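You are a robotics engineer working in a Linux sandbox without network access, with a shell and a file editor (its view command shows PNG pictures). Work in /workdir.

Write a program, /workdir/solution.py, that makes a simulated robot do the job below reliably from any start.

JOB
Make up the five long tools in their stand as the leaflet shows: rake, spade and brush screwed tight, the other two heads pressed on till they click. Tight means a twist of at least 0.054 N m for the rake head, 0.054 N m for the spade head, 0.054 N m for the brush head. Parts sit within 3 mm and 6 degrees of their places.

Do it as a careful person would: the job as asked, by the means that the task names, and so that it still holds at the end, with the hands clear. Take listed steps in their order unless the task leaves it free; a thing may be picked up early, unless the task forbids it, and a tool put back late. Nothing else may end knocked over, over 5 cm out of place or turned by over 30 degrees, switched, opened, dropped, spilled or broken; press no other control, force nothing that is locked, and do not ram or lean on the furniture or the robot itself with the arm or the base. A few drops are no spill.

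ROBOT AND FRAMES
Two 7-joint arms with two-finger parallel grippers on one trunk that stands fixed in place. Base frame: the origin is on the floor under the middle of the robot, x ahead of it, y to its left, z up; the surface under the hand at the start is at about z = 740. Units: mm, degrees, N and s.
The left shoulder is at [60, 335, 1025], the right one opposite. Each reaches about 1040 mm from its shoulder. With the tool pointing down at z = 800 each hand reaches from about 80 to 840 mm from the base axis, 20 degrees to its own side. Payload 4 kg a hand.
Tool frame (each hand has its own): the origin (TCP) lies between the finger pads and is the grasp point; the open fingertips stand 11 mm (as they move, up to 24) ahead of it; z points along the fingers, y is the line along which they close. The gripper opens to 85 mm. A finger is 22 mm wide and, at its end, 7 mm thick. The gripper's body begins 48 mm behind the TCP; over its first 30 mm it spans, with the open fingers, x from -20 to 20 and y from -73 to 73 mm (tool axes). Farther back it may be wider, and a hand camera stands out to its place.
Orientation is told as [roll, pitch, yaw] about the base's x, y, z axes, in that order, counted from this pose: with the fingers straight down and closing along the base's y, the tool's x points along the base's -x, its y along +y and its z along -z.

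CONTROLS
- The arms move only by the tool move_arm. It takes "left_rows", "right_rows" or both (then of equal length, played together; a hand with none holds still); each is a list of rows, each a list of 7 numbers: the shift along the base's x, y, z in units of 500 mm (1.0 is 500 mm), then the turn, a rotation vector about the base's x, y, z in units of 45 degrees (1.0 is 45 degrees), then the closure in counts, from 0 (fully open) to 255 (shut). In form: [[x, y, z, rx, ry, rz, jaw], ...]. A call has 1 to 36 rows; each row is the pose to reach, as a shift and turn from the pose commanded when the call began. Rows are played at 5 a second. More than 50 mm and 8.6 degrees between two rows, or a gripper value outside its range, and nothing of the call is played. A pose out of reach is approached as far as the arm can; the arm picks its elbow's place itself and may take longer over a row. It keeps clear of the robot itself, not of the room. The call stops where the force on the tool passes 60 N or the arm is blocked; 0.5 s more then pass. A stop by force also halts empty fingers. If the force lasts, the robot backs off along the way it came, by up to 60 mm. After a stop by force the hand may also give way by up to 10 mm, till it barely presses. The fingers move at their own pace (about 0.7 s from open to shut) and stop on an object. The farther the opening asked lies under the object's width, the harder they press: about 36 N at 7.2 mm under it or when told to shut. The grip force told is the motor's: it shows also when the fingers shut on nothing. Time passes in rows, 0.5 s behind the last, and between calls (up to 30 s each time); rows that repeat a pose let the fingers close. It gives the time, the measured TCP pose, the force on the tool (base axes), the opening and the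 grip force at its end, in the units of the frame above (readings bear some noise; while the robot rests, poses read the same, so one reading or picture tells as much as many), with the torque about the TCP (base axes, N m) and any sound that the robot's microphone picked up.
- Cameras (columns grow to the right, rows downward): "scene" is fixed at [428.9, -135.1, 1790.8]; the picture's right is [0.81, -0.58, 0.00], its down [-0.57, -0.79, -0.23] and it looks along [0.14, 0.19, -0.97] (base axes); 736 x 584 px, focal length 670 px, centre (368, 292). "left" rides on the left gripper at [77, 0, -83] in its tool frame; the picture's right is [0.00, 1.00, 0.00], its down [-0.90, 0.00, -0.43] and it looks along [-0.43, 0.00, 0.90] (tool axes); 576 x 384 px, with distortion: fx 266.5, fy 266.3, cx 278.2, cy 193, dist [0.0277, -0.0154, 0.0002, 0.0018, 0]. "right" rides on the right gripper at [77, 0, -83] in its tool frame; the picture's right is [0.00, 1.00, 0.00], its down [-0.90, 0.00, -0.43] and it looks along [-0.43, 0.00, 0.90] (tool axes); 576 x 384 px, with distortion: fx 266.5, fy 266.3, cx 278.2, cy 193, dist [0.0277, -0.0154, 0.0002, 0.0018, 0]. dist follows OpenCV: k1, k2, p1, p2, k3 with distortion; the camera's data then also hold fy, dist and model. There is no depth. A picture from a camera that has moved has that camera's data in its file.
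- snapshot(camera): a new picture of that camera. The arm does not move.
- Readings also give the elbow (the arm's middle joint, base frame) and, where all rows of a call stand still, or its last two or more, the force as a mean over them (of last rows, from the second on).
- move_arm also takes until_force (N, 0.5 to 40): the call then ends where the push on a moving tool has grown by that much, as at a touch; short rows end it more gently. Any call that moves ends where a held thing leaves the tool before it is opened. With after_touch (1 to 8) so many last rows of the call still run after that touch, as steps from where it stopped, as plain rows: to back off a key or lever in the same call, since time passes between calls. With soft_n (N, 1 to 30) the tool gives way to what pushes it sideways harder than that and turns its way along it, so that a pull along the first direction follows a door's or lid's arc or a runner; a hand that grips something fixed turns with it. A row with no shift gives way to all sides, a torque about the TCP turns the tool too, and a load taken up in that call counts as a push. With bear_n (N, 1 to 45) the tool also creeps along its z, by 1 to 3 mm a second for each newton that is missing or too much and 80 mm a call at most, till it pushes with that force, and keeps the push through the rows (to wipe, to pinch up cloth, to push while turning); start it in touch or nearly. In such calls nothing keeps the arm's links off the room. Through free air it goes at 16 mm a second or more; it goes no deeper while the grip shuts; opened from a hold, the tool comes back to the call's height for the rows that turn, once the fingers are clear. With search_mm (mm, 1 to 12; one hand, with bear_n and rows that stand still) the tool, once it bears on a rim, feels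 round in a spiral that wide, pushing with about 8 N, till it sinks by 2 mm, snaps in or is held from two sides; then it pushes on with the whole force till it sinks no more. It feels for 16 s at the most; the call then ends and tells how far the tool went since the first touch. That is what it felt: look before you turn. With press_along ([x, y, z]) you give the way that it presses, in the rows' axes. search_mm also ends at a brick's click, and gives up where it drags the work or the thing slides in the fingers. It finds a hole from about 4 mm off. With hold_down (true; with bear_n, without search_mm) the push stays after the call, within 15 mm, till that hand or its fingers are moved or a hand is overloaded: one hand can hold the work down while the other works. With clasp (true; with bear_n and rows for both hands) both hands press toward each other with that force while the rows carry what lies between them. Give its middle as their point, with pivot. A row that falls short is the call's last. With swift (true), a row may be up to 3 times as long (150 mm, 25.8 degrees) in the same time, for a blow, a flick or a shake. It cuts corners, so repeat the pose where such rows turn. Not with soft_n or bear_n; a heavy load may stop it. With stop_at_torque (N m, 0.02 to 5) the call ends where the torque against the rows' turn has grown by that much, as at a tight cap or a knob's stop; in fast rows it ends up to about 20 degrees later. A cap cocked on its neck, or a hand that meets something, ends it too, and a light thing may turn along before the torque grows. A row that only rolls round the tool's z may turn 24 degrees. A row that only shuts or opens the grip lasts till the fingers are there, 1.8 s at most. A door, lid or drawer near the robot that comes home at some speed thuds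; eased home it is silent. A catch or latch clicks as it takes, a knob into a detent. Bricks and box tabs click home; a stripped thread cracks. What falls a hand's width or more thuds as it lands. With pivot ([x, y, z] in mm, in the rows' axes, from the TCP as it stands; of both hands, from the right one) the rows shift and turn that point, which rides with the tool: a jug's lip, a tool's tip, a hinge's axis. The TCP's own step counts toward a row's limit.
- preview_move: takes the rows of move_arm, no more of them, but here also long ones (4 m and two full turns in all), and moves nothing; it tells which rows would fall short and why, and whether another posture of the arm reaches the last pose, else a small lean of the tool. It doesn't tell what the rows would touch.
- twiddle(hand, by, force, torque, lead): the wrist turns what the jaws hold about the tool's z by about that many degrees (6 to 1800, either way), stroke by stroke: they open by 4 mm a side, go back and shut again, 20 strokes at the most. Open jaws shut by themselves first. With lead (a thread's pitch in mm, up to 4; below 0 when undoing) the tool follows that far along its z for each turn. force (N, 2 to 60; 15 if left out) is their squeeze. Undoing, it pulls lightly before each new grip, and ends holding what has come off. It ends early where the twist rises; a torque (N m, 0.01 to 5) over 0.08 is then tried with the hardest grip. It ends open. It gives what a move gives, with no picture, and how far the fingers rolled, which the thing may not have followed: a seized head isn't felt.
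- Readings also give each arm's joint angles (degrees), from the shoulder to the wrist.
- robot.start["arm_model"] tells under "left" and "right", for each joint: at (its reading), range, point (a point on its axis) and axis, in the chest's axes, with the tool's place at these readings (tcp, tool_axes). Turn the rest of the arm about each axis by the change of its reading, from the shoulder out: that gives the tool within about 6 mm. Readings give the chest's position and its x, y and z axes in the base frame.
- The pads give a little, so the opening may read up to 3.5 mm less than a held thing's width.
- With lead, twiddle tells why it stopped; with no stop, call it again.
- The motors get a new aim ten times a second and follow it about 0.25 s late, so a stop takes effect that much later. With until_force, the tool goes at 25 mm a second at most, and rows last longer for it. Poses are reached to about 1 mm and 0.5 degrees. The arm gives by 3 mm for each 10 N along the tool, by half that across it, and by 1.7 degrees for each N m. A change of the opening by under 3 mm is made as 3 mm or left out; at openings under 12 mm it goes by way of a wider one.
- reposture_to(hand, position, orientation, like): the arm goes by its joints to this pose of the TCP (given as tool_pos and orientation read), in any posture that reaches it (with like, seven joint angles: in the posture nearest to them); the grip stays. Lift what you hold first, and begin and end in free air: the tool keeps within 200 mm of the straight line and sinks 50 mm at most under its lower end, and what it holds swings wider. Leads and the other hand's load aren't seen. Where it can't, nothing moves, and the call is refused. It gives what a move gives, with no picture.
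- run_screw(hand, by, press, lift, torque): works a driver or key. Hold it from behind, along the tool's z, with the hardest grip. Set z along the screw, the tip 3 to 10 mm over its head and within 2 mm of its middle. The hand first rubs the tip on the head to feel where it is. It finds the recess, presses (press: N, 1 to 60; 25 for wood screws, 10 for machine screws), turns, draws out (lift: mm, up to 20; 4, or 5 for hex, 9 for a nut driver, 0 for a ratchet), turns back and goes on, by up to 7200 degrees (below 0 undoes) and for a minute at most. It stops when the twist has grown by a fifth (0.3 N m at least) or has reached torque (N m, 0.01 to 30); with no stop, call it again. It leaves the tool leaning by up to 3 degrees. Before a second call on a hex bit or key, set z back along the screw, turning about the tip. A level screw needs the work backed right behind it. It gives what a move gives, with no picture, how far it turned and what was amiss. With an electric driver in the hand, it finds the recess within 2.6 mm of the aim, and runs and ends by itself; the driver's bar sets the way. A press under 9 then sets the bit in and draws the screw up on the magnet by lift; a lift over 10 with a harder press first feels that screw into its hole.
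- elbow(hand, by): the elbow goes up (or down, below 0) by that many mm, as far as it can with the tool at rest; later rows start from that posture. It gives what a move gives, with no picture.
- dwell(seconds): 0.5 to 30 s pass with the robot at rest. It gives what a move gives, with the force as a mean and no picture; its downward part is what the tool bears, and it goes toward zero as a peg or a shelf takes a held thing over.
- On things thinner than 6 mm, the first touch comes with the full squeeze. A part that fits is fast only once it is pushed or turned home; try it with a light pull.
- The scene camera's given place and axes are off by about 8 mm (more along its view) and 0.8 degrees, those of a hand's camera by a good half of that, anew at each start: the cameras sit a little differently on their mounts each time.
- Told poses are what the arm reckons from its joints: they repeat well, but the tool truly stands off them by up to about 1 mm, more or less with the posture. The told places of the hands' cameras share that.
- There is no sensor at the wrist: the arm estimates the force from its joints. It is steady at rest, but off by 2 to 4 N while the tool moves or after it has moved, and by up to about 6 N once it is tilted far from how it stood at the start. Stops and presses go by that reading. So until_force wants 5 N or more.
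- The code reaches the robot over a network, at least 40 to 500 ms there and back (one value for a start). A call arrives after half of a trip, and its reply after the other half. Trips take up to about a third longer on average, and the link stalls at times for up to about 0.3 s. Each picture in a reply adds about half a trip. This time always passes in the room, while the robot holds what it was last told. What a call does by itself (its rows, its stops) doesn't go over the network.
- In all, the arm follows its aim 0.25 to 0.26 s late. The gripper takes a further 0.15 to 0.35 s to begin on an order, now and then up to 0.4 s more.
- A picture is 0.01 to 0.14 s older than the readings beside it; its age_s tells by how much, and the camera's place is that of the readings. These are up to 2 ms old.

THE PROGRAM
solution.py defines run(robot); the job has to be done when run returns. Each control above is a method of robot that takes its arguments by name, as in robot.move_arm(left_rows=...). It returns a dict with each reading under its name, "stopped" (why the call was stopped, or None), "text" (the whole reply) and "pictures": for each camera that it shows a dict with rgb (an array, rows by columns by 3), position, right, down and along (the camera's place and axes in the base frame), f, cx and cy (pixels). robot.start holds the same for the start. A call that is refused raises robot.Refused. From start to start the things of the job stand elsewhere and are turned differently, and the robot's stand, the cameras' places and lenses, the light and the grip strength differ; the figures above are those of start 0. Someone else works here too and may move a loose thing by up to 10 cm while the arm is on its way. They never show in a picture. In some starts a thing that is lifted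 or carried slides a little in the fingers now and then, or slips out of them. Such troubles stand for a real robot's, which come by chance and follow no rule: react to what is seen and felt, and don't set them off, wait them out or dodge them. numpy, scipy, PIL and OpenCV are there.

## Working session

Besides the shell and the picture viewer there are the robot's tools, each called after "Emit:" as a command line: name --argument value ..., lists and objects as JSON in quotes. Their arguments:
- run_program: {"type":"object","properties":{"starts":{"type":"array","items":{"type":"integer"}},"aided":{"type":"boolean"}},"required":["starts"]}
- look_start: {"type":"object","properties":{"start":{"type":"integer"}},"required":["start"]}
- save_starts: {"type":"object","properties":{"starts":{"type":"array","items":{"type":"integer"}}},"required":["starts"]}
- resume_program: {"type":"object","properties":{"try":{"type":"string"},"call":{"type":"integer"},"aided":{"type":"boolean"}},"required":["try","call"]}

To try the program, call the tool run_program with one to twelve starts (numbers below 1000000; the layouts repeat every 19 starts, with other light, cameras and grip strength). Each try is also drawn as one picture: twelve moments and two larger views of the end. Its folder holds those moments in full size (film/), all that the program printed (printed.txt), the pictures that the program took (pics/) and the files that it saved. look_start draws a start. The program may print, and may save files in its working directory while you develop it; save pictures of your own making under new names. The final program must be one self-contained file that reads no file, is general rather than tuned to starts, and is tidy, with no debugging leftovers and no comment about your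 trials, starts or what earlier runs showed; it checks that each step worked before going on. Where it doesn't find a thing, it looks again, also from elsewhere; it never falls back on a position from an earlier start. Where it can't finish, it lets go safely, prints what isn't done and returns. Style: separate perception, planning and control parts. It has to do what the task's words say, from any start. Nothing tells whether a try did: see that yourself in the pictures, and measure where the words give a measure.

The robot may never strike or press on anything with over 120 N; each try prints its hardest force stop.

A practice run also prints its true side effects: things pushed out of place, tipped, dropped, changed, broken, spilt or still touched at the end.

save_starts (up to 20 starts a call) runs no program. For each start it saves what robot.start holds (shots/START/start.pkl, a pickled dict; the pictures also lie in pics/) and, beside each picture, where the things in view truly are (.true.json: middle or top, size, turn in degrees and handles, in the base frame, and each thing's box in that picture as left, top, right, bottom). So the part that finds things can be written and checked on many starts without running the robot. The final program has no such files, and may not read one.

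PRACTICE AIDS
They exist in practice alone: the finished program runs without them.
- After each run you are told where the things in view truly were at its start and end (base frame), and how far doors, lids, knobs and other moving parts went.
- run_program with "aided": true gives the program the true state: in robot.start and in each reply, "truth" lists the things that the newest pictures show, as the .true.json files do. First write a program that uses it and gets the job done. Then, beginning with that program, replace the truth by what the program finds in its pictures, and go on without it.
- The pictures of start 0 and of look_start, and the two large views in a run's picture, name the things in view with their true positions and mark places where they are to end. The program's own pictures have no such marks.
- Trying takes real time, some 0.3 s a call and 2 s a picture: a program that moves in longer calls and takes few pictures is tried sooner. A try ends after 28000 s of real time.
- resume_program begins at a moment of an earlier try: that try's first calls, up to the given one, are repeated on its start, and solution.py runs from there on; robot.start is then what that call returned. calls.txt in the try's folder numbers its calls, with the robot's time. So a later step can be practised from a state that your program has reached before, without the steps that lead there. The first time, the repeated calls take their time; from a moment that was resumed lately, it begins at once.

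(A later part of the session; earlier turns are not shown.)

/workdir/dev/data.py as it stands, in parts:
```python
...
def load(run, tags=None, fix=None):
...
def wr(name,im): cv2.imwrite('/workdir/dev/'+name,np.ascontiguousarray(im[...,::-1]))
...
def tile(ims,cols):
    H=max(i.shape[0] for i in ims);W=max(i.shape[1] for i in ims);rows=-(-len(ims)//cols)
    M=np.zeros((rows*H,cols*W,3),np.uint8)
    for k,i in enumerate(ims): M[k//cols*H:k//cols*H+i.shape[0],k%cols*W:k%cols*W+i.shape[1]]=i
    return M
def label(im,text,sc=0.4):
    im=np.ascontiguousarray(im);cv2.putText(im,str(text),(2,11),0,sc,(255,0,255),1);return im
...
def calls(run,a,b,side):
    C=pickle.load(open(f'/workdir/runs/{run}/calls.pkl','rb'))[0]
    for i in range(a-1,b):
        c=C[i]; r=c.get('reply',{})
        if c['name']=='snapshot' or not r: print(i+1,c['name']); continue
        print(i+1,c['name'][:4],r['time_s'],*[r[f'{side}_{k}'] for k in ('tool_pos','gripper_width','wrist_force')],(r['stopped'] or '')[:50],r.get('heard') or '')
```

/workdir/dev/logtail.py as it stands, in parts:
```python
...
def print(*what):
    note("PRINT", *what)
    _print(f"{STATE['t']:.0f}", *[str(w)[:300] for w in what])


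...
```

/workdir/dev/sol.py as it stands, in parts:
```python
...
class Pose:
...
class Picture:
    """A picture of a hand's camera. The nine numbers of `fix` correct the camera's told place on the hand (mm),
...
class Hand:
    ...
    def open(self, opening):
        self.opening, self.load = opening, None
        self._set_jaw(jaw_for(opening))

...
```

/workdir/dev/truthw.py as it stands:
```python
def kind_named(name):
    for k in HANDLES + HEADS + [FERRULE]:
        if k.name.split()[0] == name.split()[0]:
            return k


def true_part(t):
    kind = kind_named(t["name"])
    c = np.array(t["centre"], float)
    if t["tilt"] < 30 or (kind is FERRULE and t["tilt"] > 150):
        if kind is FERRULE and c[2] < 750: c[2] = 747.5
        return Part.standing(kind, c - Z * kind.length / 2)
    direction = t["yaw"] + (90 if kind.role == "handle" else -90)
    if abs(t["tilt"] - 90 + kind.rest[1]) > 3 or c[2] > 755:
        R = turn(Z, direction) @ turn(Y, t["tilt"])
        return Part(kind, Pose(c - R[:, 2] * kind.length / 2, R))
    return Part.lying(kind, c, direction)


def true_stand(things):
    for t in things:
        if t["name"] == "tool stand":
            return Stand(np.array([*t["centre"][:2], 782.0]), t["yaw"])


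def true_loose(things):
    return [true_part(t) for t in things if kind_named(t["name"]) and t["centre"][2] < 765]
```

Emit:
run_program --starts '[4,7,11,12,13,8,10,2]' --aided true

```text
start 4: the program ran to its end; ended at 1778 s after 756 calls; force stops 0; side effects: none; picture: runs/028_start4/film.png
truly, at the start (base frame, mm): tool stand middle [712.0, 35.0, 761.0], turned -90.0 degrees; red tool handle middle [560.0, -53.0, 748.0], turned -89.0 degrees; ferrule middle [534.0, -100.0, 747.0], turned -25.0 degrees; yellow tool handle middle [574.0, 102.0, 748.0], turned -76.0 degrees; ferrule middle [445.0, 275.0, 747.0], turned 68.0 degrees; green tool handle middle [610.0, -145.0, 748.0], turned -93.0 degrees; ferrule middle [735.0, 268.0, 747.0], turned 99.0 degrees; blue tool handle middle [558.0, 48.0, 748.0], turned -91.0 degrees; ferrule middle [658.0, 244.0, 747.0], turned -159.0 degrees; white tool handle middle [531.0, -1.0, 748.0], turned -91.0 degrees; ferrule middle [521.0, 227.0, 747.0], turned -40.0 degrees; rake head middle [747.0, -271.0, 745.0], turned 7.0 degrees; spade head middle [539.0, -259.0, 745.0], turned 90.0 degrees; brush head middle [547.0, -199.0, 747.0], turned -145.0 degrees; tamper head middle [794.0, -103.0, 751.0], turned 1.0 degrees; wiper head middle [793.0, -182.0, 748.0], turned -155.0 degrees
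truly, at the end (base frame, mm): tool stand middle [712.0, 35.0, 761.0], turned -90.0 degrees; red tool handle middle [720.0, 145.0, 830.0], turned -92.0 degrees; ferrule middle [720.0, 36.0, 837.0], turned 48.0 degrees; yellow tool handle middle [720.0, 90.0, 830.0], turned -92.0 degrees; ferrule middle [718.0, -75.0, 837.0], turned -21.0 degrees; green tool handle middle [720.0, 35.0, 830.0], turned -92.0 degrees; ferrule middle [720.0, 91.0, 837.0], turned 81.0 degrees; blue tool handle middle [720.0, -20.0, 830.0], turned -91.0 degrees; ferrule middle [721.0, 146.0, 837.0], turned 140.0 degrees; white tool handle middle [719.0, -75.0, 830.0], turned -90.0 degrees; ferrule middle [719.0, -20.0, 837.0], turned -58.0 degrees; rake head middle [720.0, 145.0, 922.0], turned 85.0 degrees; spade head middle [720.0, 90.0, 926.0], turned 97.0 degrees; brush head middle [720.0, 35.0, 920.0], turned 169.0 degrees; tamper head middle [721.0, -19.0, 921.0], turned -167.0 degrees; wiper head middle [719.0, -75.0, 923.0], turned 89.0 degrees
1778 All five tools are made up.
1778 end, cpu 26, 79 pictures

start 7: the program ran to its end; ended at 1622 s after 810 calls; force stops 0; side effects: none; picture: runs/028_start7/film.png
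truly, at the start (base frame, mm): tool stand middle [800.0, -79.0, 761.0], turned -87.0 degrees; red tool handle middle [634.0, -92.0, 748.0], turned -97.0 degrees; ferrule middle [530.0, 122.0, 747.0], turned -116.0 degrees; yellow tool handle middle [644.0, 114.0, 748.0], turned -104.0 degrees; ferrule middle [750.0, 165.0, 747.0], turned -106.0 degrees; green tool handle middle [606.0, -149.0, 748.0], turned -86.0 degrees; ferrule middle [636.0, 236.0, 747.0], turned -68.0 degrees; blue tool handle middle [570.0, 20.0, 748.0], turned -80.0 degrees; ferrule middle [594.0, 181.0, 747.0], turned 63.0 degrees; white tool handle middle [611.0, -40.0, 748.0], turned -86.0 degrees; ferrule middle [678.0, 332.0, 747.0], turned 36.0 degrees; rake head middle [699.0, -216.0, 745.0], turned -145.0 degrees; spade head middle [635.0, -254.0, 745.0], turned 165.0 degrees; brush head middle [517.0, -363.0, 747.0], turned 166.0 degrees; tamper head middle [778.0, -426.0, 751.0], turned -52.0 degrees; wiper head middle [688.0, -352.0, 748.0], turned -147.0 degrees
truly, at the end (base frame, mm): tool stand middle [800.0, -79.0, 761.0], turned -87.0 degrees; red tool handle middle [802.0, 31.0, 830.0], turned -88.0 degrees; ferrule middle [808.0, -78.0, 837.0], turned -116.0 degrees; yellow tool handle middle [805.0, -24.0, 830.0], turned -88.0 degrees; ferrule middle [802.0, 32.0, 837.0], turned -164.0 degrees; green tool handle middle [808.0, -79.0, 830.0], turned -89.0 degrees; ferrule middle [811.0, -134.0, 837.0], turned -141.0 degrees; blue tool handle middle [811.0, -133.0, 830.0], turned -87.0 degrees; ferrule middle [805.0, -23.0, 837.0], turned 52.0 degrees; white tool handle middle [814.0, -188.0, 830.0], turned -87.0 degrees; ferrule middle [814.0, -188.0, 837.0], turned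 -21.0 degrees; rake head middle [802.0, 31.0, 922.0], turned 92.0 degrees; spade head middle [805.0, -24.0, 926.0], turned 100.0 degrees; brush head middle [808.0, -78.0, 920.0], turned -170.0 degrees; tamper head middle [811.0, -133.0, 921.0], turned 173.0 degrees; wiper head middle [814.0, -188.0, 923.0], turned 93.0 degrees
1400 Setback: the tamper has slipped.
1622 All five tools are made up.
1622 end, cpu 32, 87 pictures

start 11: the program ran to its end; ended at 3751 s after 1200 calls; force stops 0; side effects: tool handle1 on the floor; picture: runs/028_start11/film.png
truly, at the start (base frame, mm): tool stand middle [691.0, 166.0, 761.0], turned -94.0 degrees; red tool handle middle [518.0, 101.0, 748.0], turned -99.0 degrees; ferrule middle [766.0, 345.0, 747.0], turned -164.0 degrees; yellow tool handle middle [545.0, 250.0, 748.0], turned -90.0 degrees; ferrule middle [529.0, 306.0, 747.0], turned -107.0 degrees; green tool handle middle [543.0, 43.0, 748.0], turned -82.0 degrees; ferrule middle [676.0, 410.0, 747.0], turned 43.0 degrees; blue tool handle middle [539.0, 198.0, 748.0], turned -98.0 degrees; ferrule middle [639.0, 351.0, 747.0], turned 1.0 degrees; white tool handle middle [545.0, 150.0, 748.0], turned -90.0 degrees; ferrule middle [474.0, 405.0, 747.0], turned -171.0 degrees; rake head middle [580.0, -34.0, 745.0], turned 66.0 degrees; spade head middle [677.0, -91.0, 745.0], turned 98.0 degrees; brush head middle [538.0, -218.0, 747.0], turned -170.0 degrees; tamper head middle [796.0, -141.0, 751.0], turned -180.0 degrees; wiper head middle [746.0, -37.0, 748.0], turned -155.0 degrees
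truly, at the end (base frame, mm): tool stand middle [691.0, 166.0, 761.0], turned -94.0 degrees; yellow tool handle middle [195.0, 282.0, 8.0], turned 159.0 degrees; ferrule middle [529.0, 306.0, 747.0], turned -107.0 degrees; ferrule middle [676.0, 410.0, 747.0], turned 43.0 degrees; ferrule middle [639.0, 351.0, 747.0], turned 1.0 degrees; white tool handle middle [692.0, 56.0, 830.0], turned -94.0 degrees; ferrule middle [474.0, 405.0, 747.0], turned -171.0 degrees; rake head middle [580.0, -34.0, 745.0], turned 66.0 degrees; spade head middle [677.0, -91.0, 745.0], turned 98.0 degrees; brush head middle [538.0, -218.0, 747.0], turned -170.0 degrees; tamper head middle [507.0, -109.0, 752.0], turned 117.0 degrees; wiper head middle [746.0, -36.0, 748.0], turned -154.0 degrees
306 Setback: the fingers did not get the wiper as they should.
425 Setback: the part could not be put down.
425 Setback: the part could not be put down.
425 Setback: the part could not be put down.
613 Setback: the fingers did not get the white handle as they should.
978 Setback: the yellow handle is nowhere to be seen.
1271 Setback: the yellow handle is nowhere to be seen.
1661 Setback: the yellow handle is nowhere to be seen.
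2011 Setback: the yellow handle is nowhere to be seen.
2303 Setback: the yellow handle is nowhere to be seen.
2635 Setback: the yellow handle is nowhere to be seen.
2969 Setback: the yellow handle is nowhere to be seen.
3293 Setback: the yellow handle is nowhere to be seen.
3714 Setback: the yellow handle is nowhere to be seen.
3714 Giving up.
3751 Not done: the yellow handle at the yellow dot, the ferrule at the red dot, the ferrule at the yellow dot, the ferrule at the green dot, the ferrule at the blue dot, the ferrule at the white dot, the rake at the red dot, the spade at the yellow dot, the brush at the green dot, the tamper at the blue 
3751 end, cpu 3572, 267 pictures

start 12: the program ran to its end; ended at 2665 s after 1366 calls; force stops 0; side effects: none; picture: runs/028_start12/film.png
truly, at the start (base frame, mm): tool stand middle [686.0, 85.0, 761.0], turned -91.0 degrees; red tool handle middle [516.0, 56.0, 748.0], turned -87.0 degrees; ferrule middle [478.0, 301.0, 747.0], turned -82.0 degrees; yellow tool handle middle [643.0, 290.0, 748.0], turned -92.0 degrees; ferrule middle [668.0, 361.0, 747.0], turned -54.0 degrees; green tool handle middle [550.0, -14.0, 748.0], turned -111.0 degrees; ferrule middle [773.0, 124.0, 747.0], turned 155.0 degrees; blue tool handle middle [527.0, 158.0, 748.0], turned -83.0 degrees; ferrule middle [523.0, 255.0, 747.0], turned 95.0 degrees; white tool handle middle [521.0, 102.0, 748.0], turned -91.0 degrees; ferrule middle [787.0, 406.0, 747.0], turned 110.0 degrees; rake head middle [473.0, -129.0, 745.0], turned -103.0 degrees; spade head middle [621.0, -185.0, 745.0], turned 35.0 degrees; brush head middle [645.0, -114.0, 747.0], turned 104.0 degrees; tamper head middle [715.0, -167.0,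 751.0], turned 65.0 degrees; wiper head middle [772.0, -10.0, 748.0], turned 34.0 degrees
truly, at the end (base frame, mm): tool stand middle [721.0, 115.0, 761.0], turned -80.0 degrees; ferrule middle [737.0, 62.0, 837.0], turned 97.0 degrees; blue tool handle middle [738.0, 62.0, 830.0], turned -80.0 degrees; white tool handle middle [747.0, 8.0, 830.0], turned -80.0 degrees; ferrule middle [747.0, 8.0, 837.0], turned 75.0 degrees; tamper head middle [738.0, 62.0, 921.0], turned -129.0 degrees; wiper head middle [801.0, -67.0, 748.0], turned 30.0 degrees
239 Setback: the fingers did not get the wiper as they should.
370 Setback: the fingers met something at the wiper.
515 Setback: the fingers did not get the wiper as they should.
620 Setback: the fingers met something at the wiper.
1856 Setback: the tamper has slipped.
2002 Setback: the fingers did not get the tamper as they should.
2060 Setback: the fingers did not get the tamper as they should.
2224 Setback: the fingers met something at the wiper.
2300 Setback: the fingers met something at the wiper.
2372 Setback: the fingers met something at the wiper.
2446 Setback: the fingers met something at the wiper.
2521 Setback: the fingers met something at the wiper.
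2595 Setback: the fingers met something at the wiper.
2657 Setback: the left hand did not get where it should.
2657 Giving up.
2665 Not done: the wiper at the white dot.
2665 end, cpu 374, 198 pictures

start 13: the program ran to its end; ended at 1667 s after 808 calls; force stops 0; side effects: none; picture: runs/028_start13/film.png
truly, at the start (base frame, mm): tool stand middle [741.0, 59.0, 761.0], turned 92.0 degrees; red tool handle middle [578.0, 51.0, 748.0], turned -96.0 degrees; ferrule middle [785.0, 426.0, 747.0], turned -161.0 degrees; yellow tool handle middle [592.0, 243.0, 748.0], turned -90.0 degrees; ferrule middle [584.0, 405.0, 747.0], turned 98.0 degrees; green tool handle middle [595.0, 0.0, 748.0], turned -90.0 degrees; ferrule middle [744.0, 359.0, 747.0], turned -38.0 degrees; blue tool handle middle [591.0, 162.0, 748.0], turned -82.0 degrees; ferrule middle [658.0, 490.0, 747.0], turned 93.0 degrees; white tool handle middle [577.0, 117.0, 748.0], turned -90.0 degrees; ferrule middle [565.0, 366.0, 747.0], turned 2.0 degrees; rake head middle [849.0, 102.0, 745.0], turned -10.0 degrees; spade head middle [532.0, -55.0, 745.0], turned -32.0 degrees; brush head middle [629.0, -247.0, 747.0], turned 101.0 degrees; tamper head middle [718.0, -191.0, 751.0], turned 19.0 degrees; wiper head middle [603.0, -125.0, 748.0], turned -55.0 degrees
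truly, at the end (base frame, mm): tool stand middle [741.0, 59.0, 761.0], turned 92.0 degrees; red tool handle middle [736.0, -51.0, 830.0], turned -89.0 degrees; ferrule middle [785.0, 426.0, 747.0], turned -161.0 degrees; yellow tool handle middle [734.0, 4.0, 830.0], turned -89.0 degrees; ferrule middle [584.0, 405.0, 747.0], turned 98.0 degrees; green tool handle middle [733.0, 59.0, 830.0], turned -89.0 degrees; ferrule middle [744.0, 359.0, 747.0], turned -38.0 degrees; blue tool handle middle [731.0, 114.0, 830.0], turned -88.0 degrees; white tool handle middle [586.0, 196.0, 748.0], turned -90.0 degrees; ferrule middle [565.0, 366.0, 747.0], turned 2.0 degrees; rake head middle [649.0, 317.0, 745.0], turned 90.0 degrees; spade head middle [532.0, -55.0, 745.0], turned -32.0 degrees; brush head middle [629.0, -247.0, 747.0], turned 101.0 degrees; tamper head middle [718.0, -191.0, 751.0], turned 19.0 degrees; wiper head middle [603.0, -125.0, 748.0], turned -55.0 degrees
402 Setback: the white handle did not go in.
548 Setback: the white handle did not go in.
690 Setback: the white handle did not go in.
814 Setback: the fingers met something at the white handle.
957 Setback: the white handle did not go in.
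1096 Setback: the white handle did not go in.
1235 Setback: the white handle did not go in.
1373 Setback: the white handle did not go in.
1510 Setback: the white handle did not go in.
1645 Setback: the white handle did not go in.
1645 Giving up.
1666 Not done: the white handle at the white dot, the ferrule at the red dot, the ferrule at the yellow dot, the ferrule at the green dot, the ferrule at the blue dot, the ferrule at the white dot, the rake at the red dot, the spade at the yellow dot, the brush at the green dot, the tamper at the blue do
1666 end, cpu 299, 156 pictures

start 8: the program ran to its end; ended at 230 s after 127 calls; force stops 0; side effects: none; picture: runs/028_start8/film.png
truly, at the start (base frame, mm): tool stand middle [653.0, 169.0, 761.0], turned -90.0 degrees; red tool handle middle [490.0, 93.0, 748.0], turned -89.0 degrees; ferrule middle [578.0, 491.0, 747.0], turned -76.0 degrees; yellow tool handle middle [480.0, 233.0, 748.0], turned -89.0 degrees; ferrule middle [440.0, 464.0, 747.0], turned 87.0 degrees; green tool handle middle [488.0, 57.0, 748.0], turned -88.0 degrees; ferrule middle [551.0, 340.0, 747.0], turned 175.0 degrees; blue tool handle middle [497.0, 183.0, 748.0], turned -90.0 degrees; ferrule middle [733.0, 406.0, 747.0], turned 2.0 degrees; white tool handle middle [505.0, 135.0, 748.0], turned -96.0 degrees; ferrule middle [660.0, 462.0, 747.0], turned 167.0 degrees; rake head middle [544.0, -1.0, 745.0], turned -149.0 degrees; spade head middle [726.0, -29.0, 745.0], turned -19.0 degrees; brush head middle [436.0, -27.0, 747.0], turned -178.0 degrees; tamper head middle [548.0, -163.0, 751.0], turned -23.0 degrees; wiper head middle [485.0, -91.0, 748.0], turned 177.0 degrees
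truly, at the end (base frame, mm): tool stand middle [709.0, 205.0, 761.0], turned -89.0 degrees; red tool handle middle [611.0, 277.0, 769.0], turned -90.0 degrees; ferrule middle [578.0, 491.0, 747.0], turned -76.0 degrees; yellow tool handle middle [666.0, -140.0, 748.0], turned 45.0 degrees; ferrule middle [440.0, 464.0, 747.0], turned 87.0 degrees; green tool handle middle [488.0, 57.0, 748.0], turned -88.0 degrees; ferrule middle [551.0, 340.0, 747.0], turned 175.0 degrees; blue tool handle middle [497.0, 183.0, 748.0], turned -90.0 degrees; white tool handle middle [505.0, 135.0, 748.0], turned -96.0 degrees; rake head middle [544.0, -1.0, 745.0], turned -149.0 degrees; spade head middle [727.0, -29.0, 745.0], turned -19.0 degrees; brush head middle [436.0, -27.0, 747.0], turned -178.0 degrees; tamper head middle [548.0, -163.0, 751.0], turned -23.0 degrees; wiper head middle [485.0, -91.0, 748.0], turned 177.0 degrees
214 Setback: the red handle did not go in.
214 Setback: the part could not be put down.
214 Setback: the part could not be put down.
214 Setback: the part could not be put down.
214 Setback: the part could not be put down.
214 Setback: the part could not be put down.
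214 Setback: the part could not be put down.
214 Setback: the part could not be put down.
214 Setback: the part could not be put down.
214 Setback: the part could not be put down.
214 Giving up.
230 Not done: the red handle at the red dot, the yellow handle at the yellow dot, the green handle at the green dot, the blue handle at the blue dot, the white handle at the white dot, the ferrule at the red dot, the ferrule at the yellow dot, the ferrule at the green dot, the ferrule at the blue dot, t
230 end, cpu 14, 19 pictures

start 10: the program ran to its end; ended at 2640 s after 915 calls; force stops 0; side effects: none; picture: runs/028_start10/film.png
truly, at the start (base frame, mm): tool stand middle [697.0, 153.0, 761.0], turned -89.0 degrees; red tool handle middle [540.0, 97.0, 748.0], turned -93.0 degrees; ferrule middle [699.0, 400.0, 747.0], turned -77.0 degrees; yellow tool handle middle [545.0, 250.0, 748.0], turned -90.0 degrees; ferrule middle [546.0, 313.0, 747.0], turned -37.0 degrees; green tool handle middle [530.0, 51.0, 748.0], turned -97.0 degrees; ferrule middle [785.0, 125.0, 747.0], turned -175.0 degrees; blue tool handle middle [548.0, 192.0, 748.0], turned -91.0 degrees; ferrule middle [487.0, 305.0, 747.0], turned -3.0 degrees; white tool handle middle [526.0, 139.0, 748.0], turned -89.0 degrees; ferrule middle [778.0, 275.0, 747.0], turned 120.0 degrees; rake head middle [655.0, -78.0, 745.0], turned 97.0 degrees; spade head middle [791.0, 3.0, 745.0], turned -18.0 degrees; brush head middle [465.0, -156.0, 747.0], turned 118.0 degrees; tamper head middle [665.0, -153.0, 751.0], turned 134.0 degrees; wiper head middle [541.0, -64.0, 748.0], turned -178.0 degrees
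truly, at the end (base frame, mm): tool stand middle [714.0, 216.0, 761.0], turned -88.0 degrees; red tool handle middle [546.0, 100.0, 748.0], turned -93.0 degrees; ferrule middle [699.0, 400.0, 747.0], turned -77.0 degrees; yellow tool handle middle [545.0, 250.0, 748.0], turned -90.0 degrees; ferrule middle [546.0, 313.0, 747.0], turned -37.0 degrees; green tool handle middle [530.0, 51.0, 748.0], turned -97.0 degrees; ferrule middle [785.0, 125.0, 747.0], turned -175.0 degrees; blue tool handle middle [548.0, 192.0, 748.0], turned -91.0 degrees; ferrule middle [487.0, 305.0, 747.0], turned -3.0 degrees; white tool handle middle [531.0, 143.0, 748.0], turned -88.0 degrees; ferrule middle [778.0, 275.0, 747.0], turned 120.0 degrees; rake head middle [655.0, -78.0, 745.0], turned 97.0 degrees; spade head middle [791.0, 4.0, 745.0], turned -18.0 degrees; brush head middle [465.0, -156.0, 747.0], turned 118.0 degrees; tamper head middle [665.0, -153.0, 751.0], turned 134.0 degrees; wiper head middle [541.0, -64.0, 748.0], turned -178.0 degrees
158 Setback: the fingers did not get the ferrule as they should.
431 Setback: the fingers met something at the red handle.
648 Setback: the fingers met something at the red handle.
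844 Setback: the fingers met something at the red handle.
864 Setback: the fingers did not get the yellow handle as they should.
1044 Setback: the fingers met something at the green handle.
1263 Setback: the fingers met something at the green handle.
1472 Setback: the fingers did not get the yellow handle as they should.
1685 Setback: the fingers did not get the yellow handle as they should.
1829 Setback: the fingers met something at the green handle.
2008 Setback: the fingers did not get the yellow handle as they should.
2201 Setback: the fingers met something at the green handle.
2395 Setback: the fingers did not get the yellow handle as they should.
2634 Setback: the fingers met something at the green handle.
2634 Giving up.
2640 Not done: the red handle at the red dot, the yellow handle at the yellow dot, the green handle at the green dot, the blue handle at the blue dot, the white handle at the white dot, the ferrule at the red dot, the ferrule at the yellow dot, the ferrule at the green dot, the ferrule at the blue dot, t
2640 end, cpu 2178, 196 pictures

start 2: the program ran to its end; ended at 1517 s after 783 calls; force stops 0; side effects: none; picture: runs/028_start2/film.png
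truly, at the start (base frame, mm): tool stand middle [714.0, 27.0, 761.0], turned -103.0 degrees; red tool handle middle [522.0, -60.0, 748.0], turned -88.0 degrees; ferrule middle [441.0, 23.0, 747.0], turned -166.0 degrees; yellow tool handle middle [538.0, 102.0, 748.0], turned -95.0 degrees; ferrule middle [532.0, 279.0, 747.0], turned -116.0 degrees; green tool handle middle [545.0, -100.0, 748.0], turned -90.0 degrees; ferrule middle [700.0, 294.0, 747.0], turned -55.0 degrees; blue tool handle middle [546.0, 45.0, 748.0], turned -80.0 degrees; ferrule middle [454.0, 221.0, 747.0], turned 166.0 degrees; white tool handle middle [545.0, -14.0, 748.0], turned -90.0 degrees; ferrule middle [617.0, 282.0, 747.0], turned -66.0 degrees; rake head middle [608.0, -155.0, 745.0], turned 174.0 degrees; spade head middle [512.0, -315.0, 745.0], turned 27.0 degrees; brush head middle [706.0, -412.0, 747.0], turned 68.0 degrees; tamper head middle [761.0, -256.0, 751.0], turned 84.0 degrees; wiper head middle [647.0, -303.0, 748.0], turned -77.0 degrees
truly, at the end (base frame, mm): tool stand middle [714.0, 27.0, 761.0], turned -103.0 degrees; red tool handle middle [747.0, 132.0, 830.0], turned -100.0 degrees; ferrule middle [722.0, 25.0, 837.0], turned 165.0 degrees; yellow tool handle middle [735.0, 78.0, 830.0], turned -105.0 degrees; ferrule middle [709.0, -28.0, 837.0], turned -172.0 degrees; green tool handle middle [722.0, 25.0, 830.0], turned -105.0 degrees; ferrule middle [747.0, 132.0, 837.0], turned -94.0 degrees; blue tool handle middle [709.0, -29.0, 830.0], turned -103.0 degrees; ferrule middle [696.0, -82.0, 837.0], turned 92.0 degrees; white tool handle middle [696.0, -82.0, 830.0], turned -103.0 degrees; ferrule middle [734.0, 79.0, 837.0], turned -111.0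 degrees; rake head middle [747.0, 132.0, 922.0], turned 79.0 degrees; spade head middle [735.0, 78.0, 926.0], turned 64.0 degrees; brush head middle [722.0, 25.0, 920.0], turned 174.0 degrees; tamper head middle [709.0, -29.0, 921.0], turned 167.0 degrees; wiper head middle [696.0, -82.0, 923.0], turned 77.0 degrees
278 Setback: the fingers did not get the blue handle as they should.
1517 All five tools are made up.
1517 end, cpu 62, 84 pictures
```

```bash
cd /workdir/runs; cat > ../dev/tr.sh <<'EOF'
#!/bin/bash
# tr.sh run from to [width]
sed -e 's/\[ */[/g; s/  */ /g' /workdir/runs/$1/trace.txt | awk -v a=$2 -v b=$3 '{t=substr($1,2)+0; if (t>=a && t<=b) print}' | cut -c1-${4:-170}
EOF
chmod +x ../dev/tr.sh; ../dev/tr.sh 028_start8 60 214 | head -32; echo; ../dev/tr.sh 028_start10 0 440 260
```

```text
[70s c40 p9] calibrate 6 pics fix [-1.1 -3.7 6. 0. 0.2 0.5] err [0.4 -2.6] z 780.4 yaw -0.2
[111s c60 p12] calibrate 6 pics fix [-0. 4. 6.9 0.4 -0.6 0.3] err [-56.4 -36.9] z 781.6 yaw -1.2
[111s c60 p12] find_limits front 367.0 wall 675.0 border -192.0 leaflet [817. 132.] (np.float64(9.0), 220.0)
[111s c60 p12] find_parts 15/15 red:0.63 yel:0.61 gre:0.58 blu:0.63 whi:0.62 fer:0.68 fer:0.73 fer:0.70 fer:0.73 fer:0.70 rak:0.58 spa:0.67 bru:0.70 tam:0.58 wip:0.61
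[111s c60 p12] clear_the_way cpu 7
[111s c60 p12] pick yellow handle [481. 231. 748.] left [0.0, -12.0, 11.0, 0.0, 0.0, 0.0, 0.0] 
[129s c66 p13] refit_loose q 0.66 moved [-0.9 0. 0. ] err [0.2 -1.5 0. ] tilt 90
[136s c71 p13] put_down 
[141s c74 p13] refused reposture_to it found no way there; nothing moved
[153s c79 p13] refused reposture_to it found no way there; nothing moved
[153s c80 p13] refused reposture_to it found no way there; nothing moved
[171s c89 p13] make_up red handle 0 cpu 12
[171s c89 p13] pick red handle [490. 92. 748.] right [0.0, -12.0, 4.0, 0.0, 0.0, 0.0, 0.0] 
[190s c98 p14] refit_loose q 0.64 moved [-1. 0.4 0. ] err [-0.6 -1. 0. ] tilt 90
[197s c103 p14] fit red handle 0 
[198s c105 p15] refit_held q 0.62 moved [0.4 1.3 0.2] 0.3deg w 16.0 err [0.3 -1.1 0.4] tilt 90
[208s c111 p16] refit_held q 0.61 moved [-0.5 0.2 0.7] 0.3deg w 16.0 err [0.1 -1. 0.4] tilt 16
[208s c111 p16] refit_stand none
[210s c114 p17] refit_held q 0.61 moved [-0.2 -0. -0.1] 0.1deg w 16.0 err [0.4 -1.5 0.4] tilt 16
[210s c114 p17] refit_stand none
[212s c117 p18] refit_held q 0.60 moved [-0.1 -0.1 0.5] 0.1deg w 16.0 err [0.2 -0.9 0.5] tilt 16
[212s c117 p18] refit_stand none
[214s c120 p19] refit_held q 0.61 moved [0.3 0.1 -0.2] 0.0deg w 16.0 err [0.3 -1. 0.4] tilt 16
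[214s c120 p19] refit_stand none
[214s c120 p19] PRINT Setback: the red handle did not go in.
[214s c120 p19] take_stock cpu 14
[214s c120 p19] put_down 
[214s c120 p19] PRINT Setback: the part could not be put down.
[214s c120 p19] take_stock cpu 14
[214s c120 p19] put_down 
[214s c120 p19] PRINT Setback: the part could not be put down.
[214s c120 p19] take_stock cpu 14

[0s c0 p0] survey 
[54s c30 p6] find_limits front 421.0 wall 663.0 border -192.0 leaflet [885. 126.] (np.float64(-5.0), 220.0)
[73s c41 p9] calibrate 6 pics fix [-21.1 1. -1.8 -0. -0.1 -0.3] err [-16.2 -43.1] z 781.8 yaw -0.9
[113s c60 p12] calibrate 6 pics fix [-37.5 11.3 -20.5 0. -0.5 -0.2] err [-24.7 -27.1] z 797.0 yaw -0.9
[113s c60 p12] find_limits front 415.0 wall 705.0 border -162.0 leaflet [879. 156.] (np.float64(-4.5), 220.0)
[113s c60 p12] find_parts 15/15 red:0.62(WRONG) yel:0.62(WRONG) gre:0.63(WRONG) blu:0.61(WRONG) whi:0.63(WRONG) fer:0.61(WRONG) fer:0.61(WRONG) fer:0.63(WRONG) fer:0.59(WRONG) fer:0.31(WRONG) rak:0.59(WRONG) spa:0.68(WRONG) bru:0.67(WRONG) tam:0.63(WRONG) wip:
[123s c64 p13] find_parts 15/15 red:0.62(WRONG) yel:0.62(WRONG) gre:0.63(WRONG) blu:0.61(WRONG) whi:0.63(WRONG) fer:0.61(WRONG) fer:0.61(WRONG) fer:0.49(WRONG) fer:0.59(WRONG) fer:0.46(WRONG) rak:0.59(WRONG) spa:0.68(WRONG) bru:0.67(WRONG) tam:0.63(WRONG) wip:
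[134s c70 p15] find_parts 15/15 red:0.59(WRONG) yel:0.53(WRONG) gre:0.63(WRONG) blu:0.61(WRONG) whi:0.56(WRONG) fer:0.56(WRONG) fer:0.53(WRONG) fer:0.61(WRONG) fer:0.57(WRONG) fer:0.61(WRONG) rak:0.59(WRONG) spa:0.68(WRONG) bru:0.67(WRONG) tam:0.63(WRONG) wip:
[134s c70 p15] clear_the_way cpu 14
[134s c70 p15] pick ferrule [774. 303. 748.] left [0.0, 25.0, 7.0, 0.0, 0.0, 0.0, 0.0] 
[149s c75 p16] refit_loose q 0.67 moved [-0.5 -0.9 0. ] err [-4.3 27.6 0.5] tilt 0
[158s c81 p16] PRINT Setback: the fingers did not get the ferrule as they should.
[158s c81 p16] take_stock cpu 19
[198s c106 p22] refit_stand err [-4.2 28.2] z 781.8 yaw 0.1
[198s c106 p22] find_parts 15/15 red:0.61(WRONG) yel:0.59(WRONG) gre:0.63(WRONG) blu:0.61(WRONG) whi:0.61(WRONG) fer:0.60(WRONG) fer:0.60(WRONG) fer:0.60(WRONG) fer:0.59(WRONG) fer:0.54(WRONG) rak:0.51(WRONG) spa:0.67(WRONG) bru:0.67(WRONG) tam:0.63(WRONG) wip
[214s c112 p24] find_parts 15/15 red:0.65(WRONG) yel:0.49(WRONG) gre:0.63(WRONG) blu:0.64(WRONG) whi:0.66(WRONG) fer:0.61(WRONG) fer:0.60(WRONG) fer:0.62(WRONG) fer:0.45(WRONG) fer:0.59(WRONG) rak:0.52(WRONG) spa:0.60(WRONG) bru:0.67(WRONG) tam:0.63(WRONG) wip
[260s c123 p27] find_parts 15/15 red:0.63(WRONG) yel:0.73(WRONG) gre:0.59(WRONG) blu:0.61(WRONG) whi:0.63(WRONG) fer:0.60(WRONG) fer:0.68(WRONG) fer:0.39(WRONG) fer:0.50(WRONG) fer:0.37(WRONG) rak:0.52(WRONG) spa:0.60(WRONG) bru:0.67(WRONG) tam:0.63(WRONG) wip
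[276s c126 p28] find_parts 15/15 red:0.63(WRONG) yel:0.73(WRONG) gre:0.59(WRONG) blu:0.61(WRONG) whi:0.63(WRONG) fer:0.68(WRONG) fer:0.64(WRONG) fer:0.50(WRONG) fer:0.40(WRONG) fer:0.37(WRONG) rak:0.52(WRONG) spa:0.65(WRONG) bru:0.67(WRONG) tam:0.63(WRONG) wip
[313s c139 p30] find_parts 15/15 red:0.64(WRONG) yel:0.62(WRONG) gre:0.59(WRONG) blu:0.62(WRONG) whi:0.62(WRONG) fer:0.35(WRONG) fer:0.65(WRONG) fer:0.69(WRONG) fer:0.50(WRONG) fer:0.64(WRONG) rak:0.52(WRONG) spa:0.65(WRONG) bru:0.67(WRONG) tam:0.63(WRONG) wip
[351s c151 p32] find_parts 15/15 red:0.67(WRONG) yel:0.58(WRONG) gre:0.59(WRONG) blu:0.62(WRONG) whi:0.62(WRONG) fer:0.69(WRONG) fer:0.65(WRONG) fer:0.34(WRONG) fer:0.61(WRONG) fer:0.50(WRONG) rak:0.52(WRONG) spa:0.67(WRONG) bru:0.67(WRONG) tam:0.63(WRONG) wip
[388s c155 p33] find_parts 15/15 red:0.67(WRONG) yel:0.58(WRONG) gre:0.59(WRONG) blu:0.62(WRONG) whi:0.62(WRONG) fer:0.69(WRONG) fer:0.65(WRONG) fer:0.40(WRONG) fer:0.61(WRONG) fer:0.50(WRONG) rak:0.52(WRONG) spa:0.67(WRONG) bru:0.67(WRONG) tam:0.63(WRONG) wip
[388s c155 p33] clear_the_way cpu 289
[388s c155 p33] pick red handle [536. 125. 748.] right [0.0, 12.0, 6.0, 0.0, 0.0, 0.0, 0.0] 
[425s c160 p34] refit_loose q 0.64 moved [0.8 0.1 0. ] err [-3. 27.9 0. ] tilt 90
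[431s c164 p34] PRINT Setback: the fingers met something at the red handle.
[431s c164 p34] take_stock cpu 293
```

```bash
cd /workdir/dev; cat > moves.py <<'EOF'
import pickle,sys,glob,numpy as np
for run in sorted(sum([glob.glob(f'/workdir/runs/{a}*') for a in sys.argv[1:]],[])):
    try: L=pickle.load(open(run+'/log.pkl','rb')); C=pickle.load(open(run+'/calls.pkl','rb'))[0]
    except Exception: continue
    last={}; out=[]; touched=set()
    for i,e in enumerate(L):
        if 'call' not in e: continue
        t=C[e['call']-1].get('reply',{}).get('time_s',0)
        if e['load']: touched.add(e['load'][0].split()[0])
        for th in e['truth']:
            n=th['name'].split()[0]
            if n=='ferrule': continue
            c=np.array(th['centre'])
            if n in last and n not in touched and np.linalg.norm(c-last[n][0])>8: out.append(f"{n} {c-last[n][0]} t{last[n][1]:.0f}-{t:.0f} p{i} {e['tag']}")
            last[n]=(c,t)
    print(run[14:],' | '.join(out)[:330])
EOF
python moves.py 022 024 025 026 028
```

```text
024_start0 
024_start1 
024_start2 
024_start3 
025_start10 
025_start11 
025_start4 
025_start5 
025_start6 white [26. 96.  0.] t0-0 p17 pick
025_start7 tool [11. 73.  0.] t0-0 p7 survey
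025_start8 
025_start9 
026_start12 green [ -7. -14.   0.] t0-0 p10 survey
026_start13 
026_start14 
026_start15 
026_start16 
026_start17 
026_start18 
026_start7 
028_start10 tool [17. 63.  0.] t0-0 p8 survey
028_start11 tamper [-289.   32.    1.] t0-0 p27 pick | yellow [-350.   32. -740.] t0-0 p36 pick | white [-39.  85.   0.] t0-0 p49 look_round
028_start12 wiper [  6. -63.   0.] t0-0 p26 look_round | tool [25. -1. 23.] t0-0 p197 pick
028_start13 rake [-200.  215.    0.] t0-0 p13 pick
028_start2 blue [38. 77.  0.] t0-0 p25 look_round
028_start4 tamper [-222.  281.    1.] t0-0 p13 pick | wiper [-216.  473.    0.] t0-0 p14 pick
028_start7 
028_start8 tool [56. 36.  0.] t0-0 p11 survey | yellow [ 186. -373.    0.] t0-0 p13 pick
```

```bash
cd /workdir/dev; ./tr.sh 028_start11 150 620 | grep -v -E "refit_stand|sink|refit_seated|  find_parts" | head -60; ./tr.sh 028_start13 340 403 | head -20
```

```text
[164s c83 p18] find_parts 14/15 red:0.57 gre:0.61 blu:0.59 whi:0.65 fer:0.71 fer:0.65 fer:0.64 fer:0.61 fer:0.48 rak:0.54 spa:0.58 bru:0.74 tam:0.59 wip:0.59
[175s c87 p19] find_parts 14/15 red:0.59 gre:0.60 blu:0.62 whi:0.64 fer:0.65 fer:0.64 fer:0.73 fer:0.49 fer:0.64 rak:0.54 spa:0.58 bru:0.74 tam:0.59 wip:0.59
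[225s c113 p25] find_parts 14/15 red:0.59 gre:0.60 blu:0.62 whi:0.63 fer:0.65 fer:0.68 fer:0.49 fer:0.64 fer:0.47 rak:0.63 spa:0.54 bru:0.74 tam:0.59 wip:0.59
[238s c117 p26] find_parts 13/15 red:0.59 gre:0.61 blu:0.61 whi:0.63 fer:0.68 fer:0.65 fer:0.64 fer:0.62 rak:0.63 spa:0.54 bru:0.74 tam:0.59 wip:0.59
[238s c117 p26] clear_the_way cpu 30
[238s c117 p26] pick tamper [796. -140. 751.] right [0.0, 12.0, 11.0, 0.0, 0.0, 0.0, 0.0] 
[263s c125 p27] refit_loose q 0.64 moved [-0.7 0.5 0. ] err [-0.3 1.6 -0.4] tilt 83
[271s c130 p27] put_down 
[282s c135 p27] pick wiper [746. -36. 748.] left [180.0, 25.0, 11.0, 0.0, 0.0, 0.0, 0.0] 
[295s c142 p28] refit_loose q 0.62 moved [0.4 0.4 0. ] err [0.6 0.9 0. ] tilt 90
[306s c149 p28] PRINT Setback: the fingers did not get the wiper as they should.
[306s c149 p28] take_stock cpu 32
[346s c175 p34] find_parts 15/15 red:0.57 yel:0.47 gre:0.56 blu:0.61 whi:0.59 fer:0.69 fer:0.67 fer:0.62 fer:0.52 fer:0.58 rak:0.53 spa:0.60 bru:0.72 tam:0.51 wip:0.62
[380s c178 p35] find_parts 15/15 red:0.60 yel:0.46 gre:0.56 blu:0.61 whi:0.62 fer:0.67 fer:0.73 fer:0.58 fer:0.65 fer:0.51 rak:0.53 spa:0.60 bru:0.72 tam:0.51 wip:0.62
[380s c178 p35] clear_the_way cpu 103
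[380s c178 p35] pick yellow handle [545. 251. 748.] right [0.0, 38.0, 11.0, 0.0, 0.0, 0.0, 0.0] 
[414s c182 p36] refit_loose q 0.63 moved [-0. 0.2 0. ] err [0.4 1.1 0. ] tilt 90
[425s c190 p36] put_down 
[425s c190 p36] PRINT Setback: the part could not be put down.
[425s c190 p36] take_stock cpu 107
[425s c190 p36] put_down 
[425s c190 p36] PRINT Setback: the part could not be put down.
[425s c190 p36] take_stock cpu 108
[425s c190 p36] put_down 
[425s c190 p36] PRINT Setback: the part could not be put down.
[425s c190 p36] make_up red handle 0 cpu 108
[425s c190 p36] pick red handle [518. 102. 748.] right [0.0, -19.0, 6.0, 0.0, 0.0, 0.0, 0.0] 
[435s c194 p36] heard thud
[436s c195 p36] heard thud
[436s c196 p37] refit_loose q 0.66 moved [0.1 1.8 0. ] err [0.5 1.4 0. ] tilt 90
[447s c204 p37] fit red handle 0 
[448s c206 p38] refit_held q 0.66 moved [1. -1.7 0.8] 0.8deg w 16.0 err [0.3 1.7 -0.2] tilt 90
[465s c214 p39] refit_held q 0.65 moved [-2.3 0.3 0.9] 0.0deg w 16.0 err [0.2 0.3 0.8] tilt 9
[482s c226 p40] make_up yellow handle 1 cpu 109
[482s c226 p40] make_up green handle 2 cpu 109
[482s c226 p40] pick green handle [543. 43. 748.] right [0.0, -12.0, 6.0, 0.0, 0.0, 0.0, 0.0] 
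[496s c233 p41] refit_loose q 0.59 moved [-0.3 0.8 0. ] err [-0. 0.9 0. ] tilt 90
[503s c238 p41] fit green handle 2 
[505s c240 p42] refit_held q 0.68 moved [0. -1.5 0.8] 0.4deg w 16.0 err [-0.3 1.7 -0.3] tilt 90
[516s c246 p43] refit_held q 0.64 moved [-0.8 -0.1 0. ] 0.1deg w 16.0 err [0.3 1. 0.7] tilt 16
[532s c257 p44] make_up yellow handle 1 cpu 112
[532s c257 p44] make_up blue handle 3 cpu 112
[532s c257 p44] pick blue handle [540. 198. 748.] left [0.0, -12.0, 6.0, 0.0, 0.0, 0.0, 0.0] 
[548s c265 p45] refit_loose q 0.60 moved [-0.5 0.4 0. ] err [0.5 0.4 0. ] tilt 90
[558s c272 p45] fit blue handle 3 
[559s c274 p46] refit_held q 0.63 moved [0.8 0.1 0.5] 0.3deg w 16.0 err [1.1 1. 0.6] tilt 90
[571s c280 p47] refit_held q 0.57 moved [0.7 0.5 0.8] 0.3deg w 16.0 err [-0. 0.4 1.1] tilt 16
[591s c293 p48] make_up yellow handle 1 cpu 112
[591s c293 p48] make_up white handle 4 cpu 112
[591s c293 p48] pick white handle [545. 151. 748.] left [0.0, -12.0, 6.0, 0.0, 0.0, 0.0, 0.0] 
[603s c299 p49] refit_loose q 0.61 moved [-0.1 -0.1 0. ] err [0.4 0.8 0. ] tilt 90
[613s c305 p49] PRINT Setback: the fingers did not get the white handle as they should.
[613s c305 p49] take_stock cpu 113
[345s c186 p28] refit_held q 0.64 moved [0.6 0.3 -0. ] 0.1deg w 16.0 err [0.1 -0.8 1.1] tilt 16
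[345s c186 p28] refit_stand err [-0.4 -0.3] z 782.0 yaw -0.4
[352s c190 p28] sink -> free of 20.0 at 8.0 N: tcp [711.18098678 112.97849091 838.20398213] f [0.7 1. -1.9] w 16.0 base z 768.3
[353s c191 p28] sink -> free of 20.2 at 10.0 N: tcp [711.68098678 113.07849091 820.30398213] f [1.1 1.4 2.7] w 16.0 base z 750.5
[362s c197 p29] refit_stand err [-0.6 -0. ] z 782.0 yaw -0.4
[362s c197 p29] refit_seated q 0.53 h 0.9 true err [-0.1 -0.3 0. ] tilt 0 
[362s c197 p29] make_up white handle 4 cpu 12
[362s c197 p29] pick white handle [578. 117. 748.] left [0.0, -12.0, 6.0, 0.0, 0.0, 0.0, 0.0] 
[374s c203 p30] refit_loose q 0.67 moved [0.6 -0.3 0. ] err [1.1 -0.2 0. ] tilt 90
[382s c208 p30] fit white handle 4 
[383s c210 p31] refit_held q 0.70 moved [0.2 -0. 0.7] 0.5deg w 16.0 err [0.6 -0.1 -0.2] tilt 90
[394s c215 p32] refit_held q 0.66 moved [0.5 0.3 0.1] 0.1deg w 16.0 err [0.1 -0.8 0.3] tilt 16
[394s c215 p32] refit_stand none
[397s c218 p33] refit_held q 0.63 moved [-0.1 -0.3 0.2] 0.0deg w 16.0 err [0.1 0.1 0.9] tilt 16
[397s c218 p33] refit_stand none
[400s c221 p34] refit_held q 0.64 moved [0.5 0.2 0.1] 0.0deg w 16.0 err [-0. -0.3 0.3] tilt 16
[400s c221 p34] refit_stand none
[402s c223 p35] refit_held q 0.64 moved [-0.1 -0. 0. ] 0.0deg w 16.0 err [-0.1 -0.3 0.2] tilt 16
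[402s c223 p35] refit_stand none
[402s c223 p35] PRINT Setback: the white handle did not go in.
```

```bash
cd /workdir/dev; cat > v1.py <<'EOF'
from data import *
def get(run,idx):
    L=pickle.load(open(f'/workdir/runs/{run}/log.pkl','rb'))
    files=[f for f in sorted(glob.glob(f'/workdir/runs/{run}/pics/*.png'),key=lambda f:int(os.path.basename(f).split('_')[0])) if not os.path.basename(f).startswith('000')]
    out=[]
    for i in idx:
        e=L[i]; rgb=cv2.imread(files[i])[...,::-1]
        p=Picture(dict(e['data'],rgb=rgb),Pose(e['p'],e['R']),e['width'],np.r_[e['fix'],0,0,0][:9])
        p.e,p.truth,p.rgb,p.side,p.index=e,e['truth'],rgb,e['side'],i; out.append(p)
    return out
if __name__=='__main__':
    ims=[]
    for a in sys.argv[2:]:
        run,idx=a.split(':'); ims+=[label(p.rgb.copy(),f'{run} {p.index} {p.e["tag"]}') for p in get(run,map(int,idx.split(',')))]
    wr('a.png',tile(ims,int(sys.argv[1])))
EOF
python v1.py 2 028_start13:31,27 028_start11:0,1,2,27
```

```text
(no output)
```

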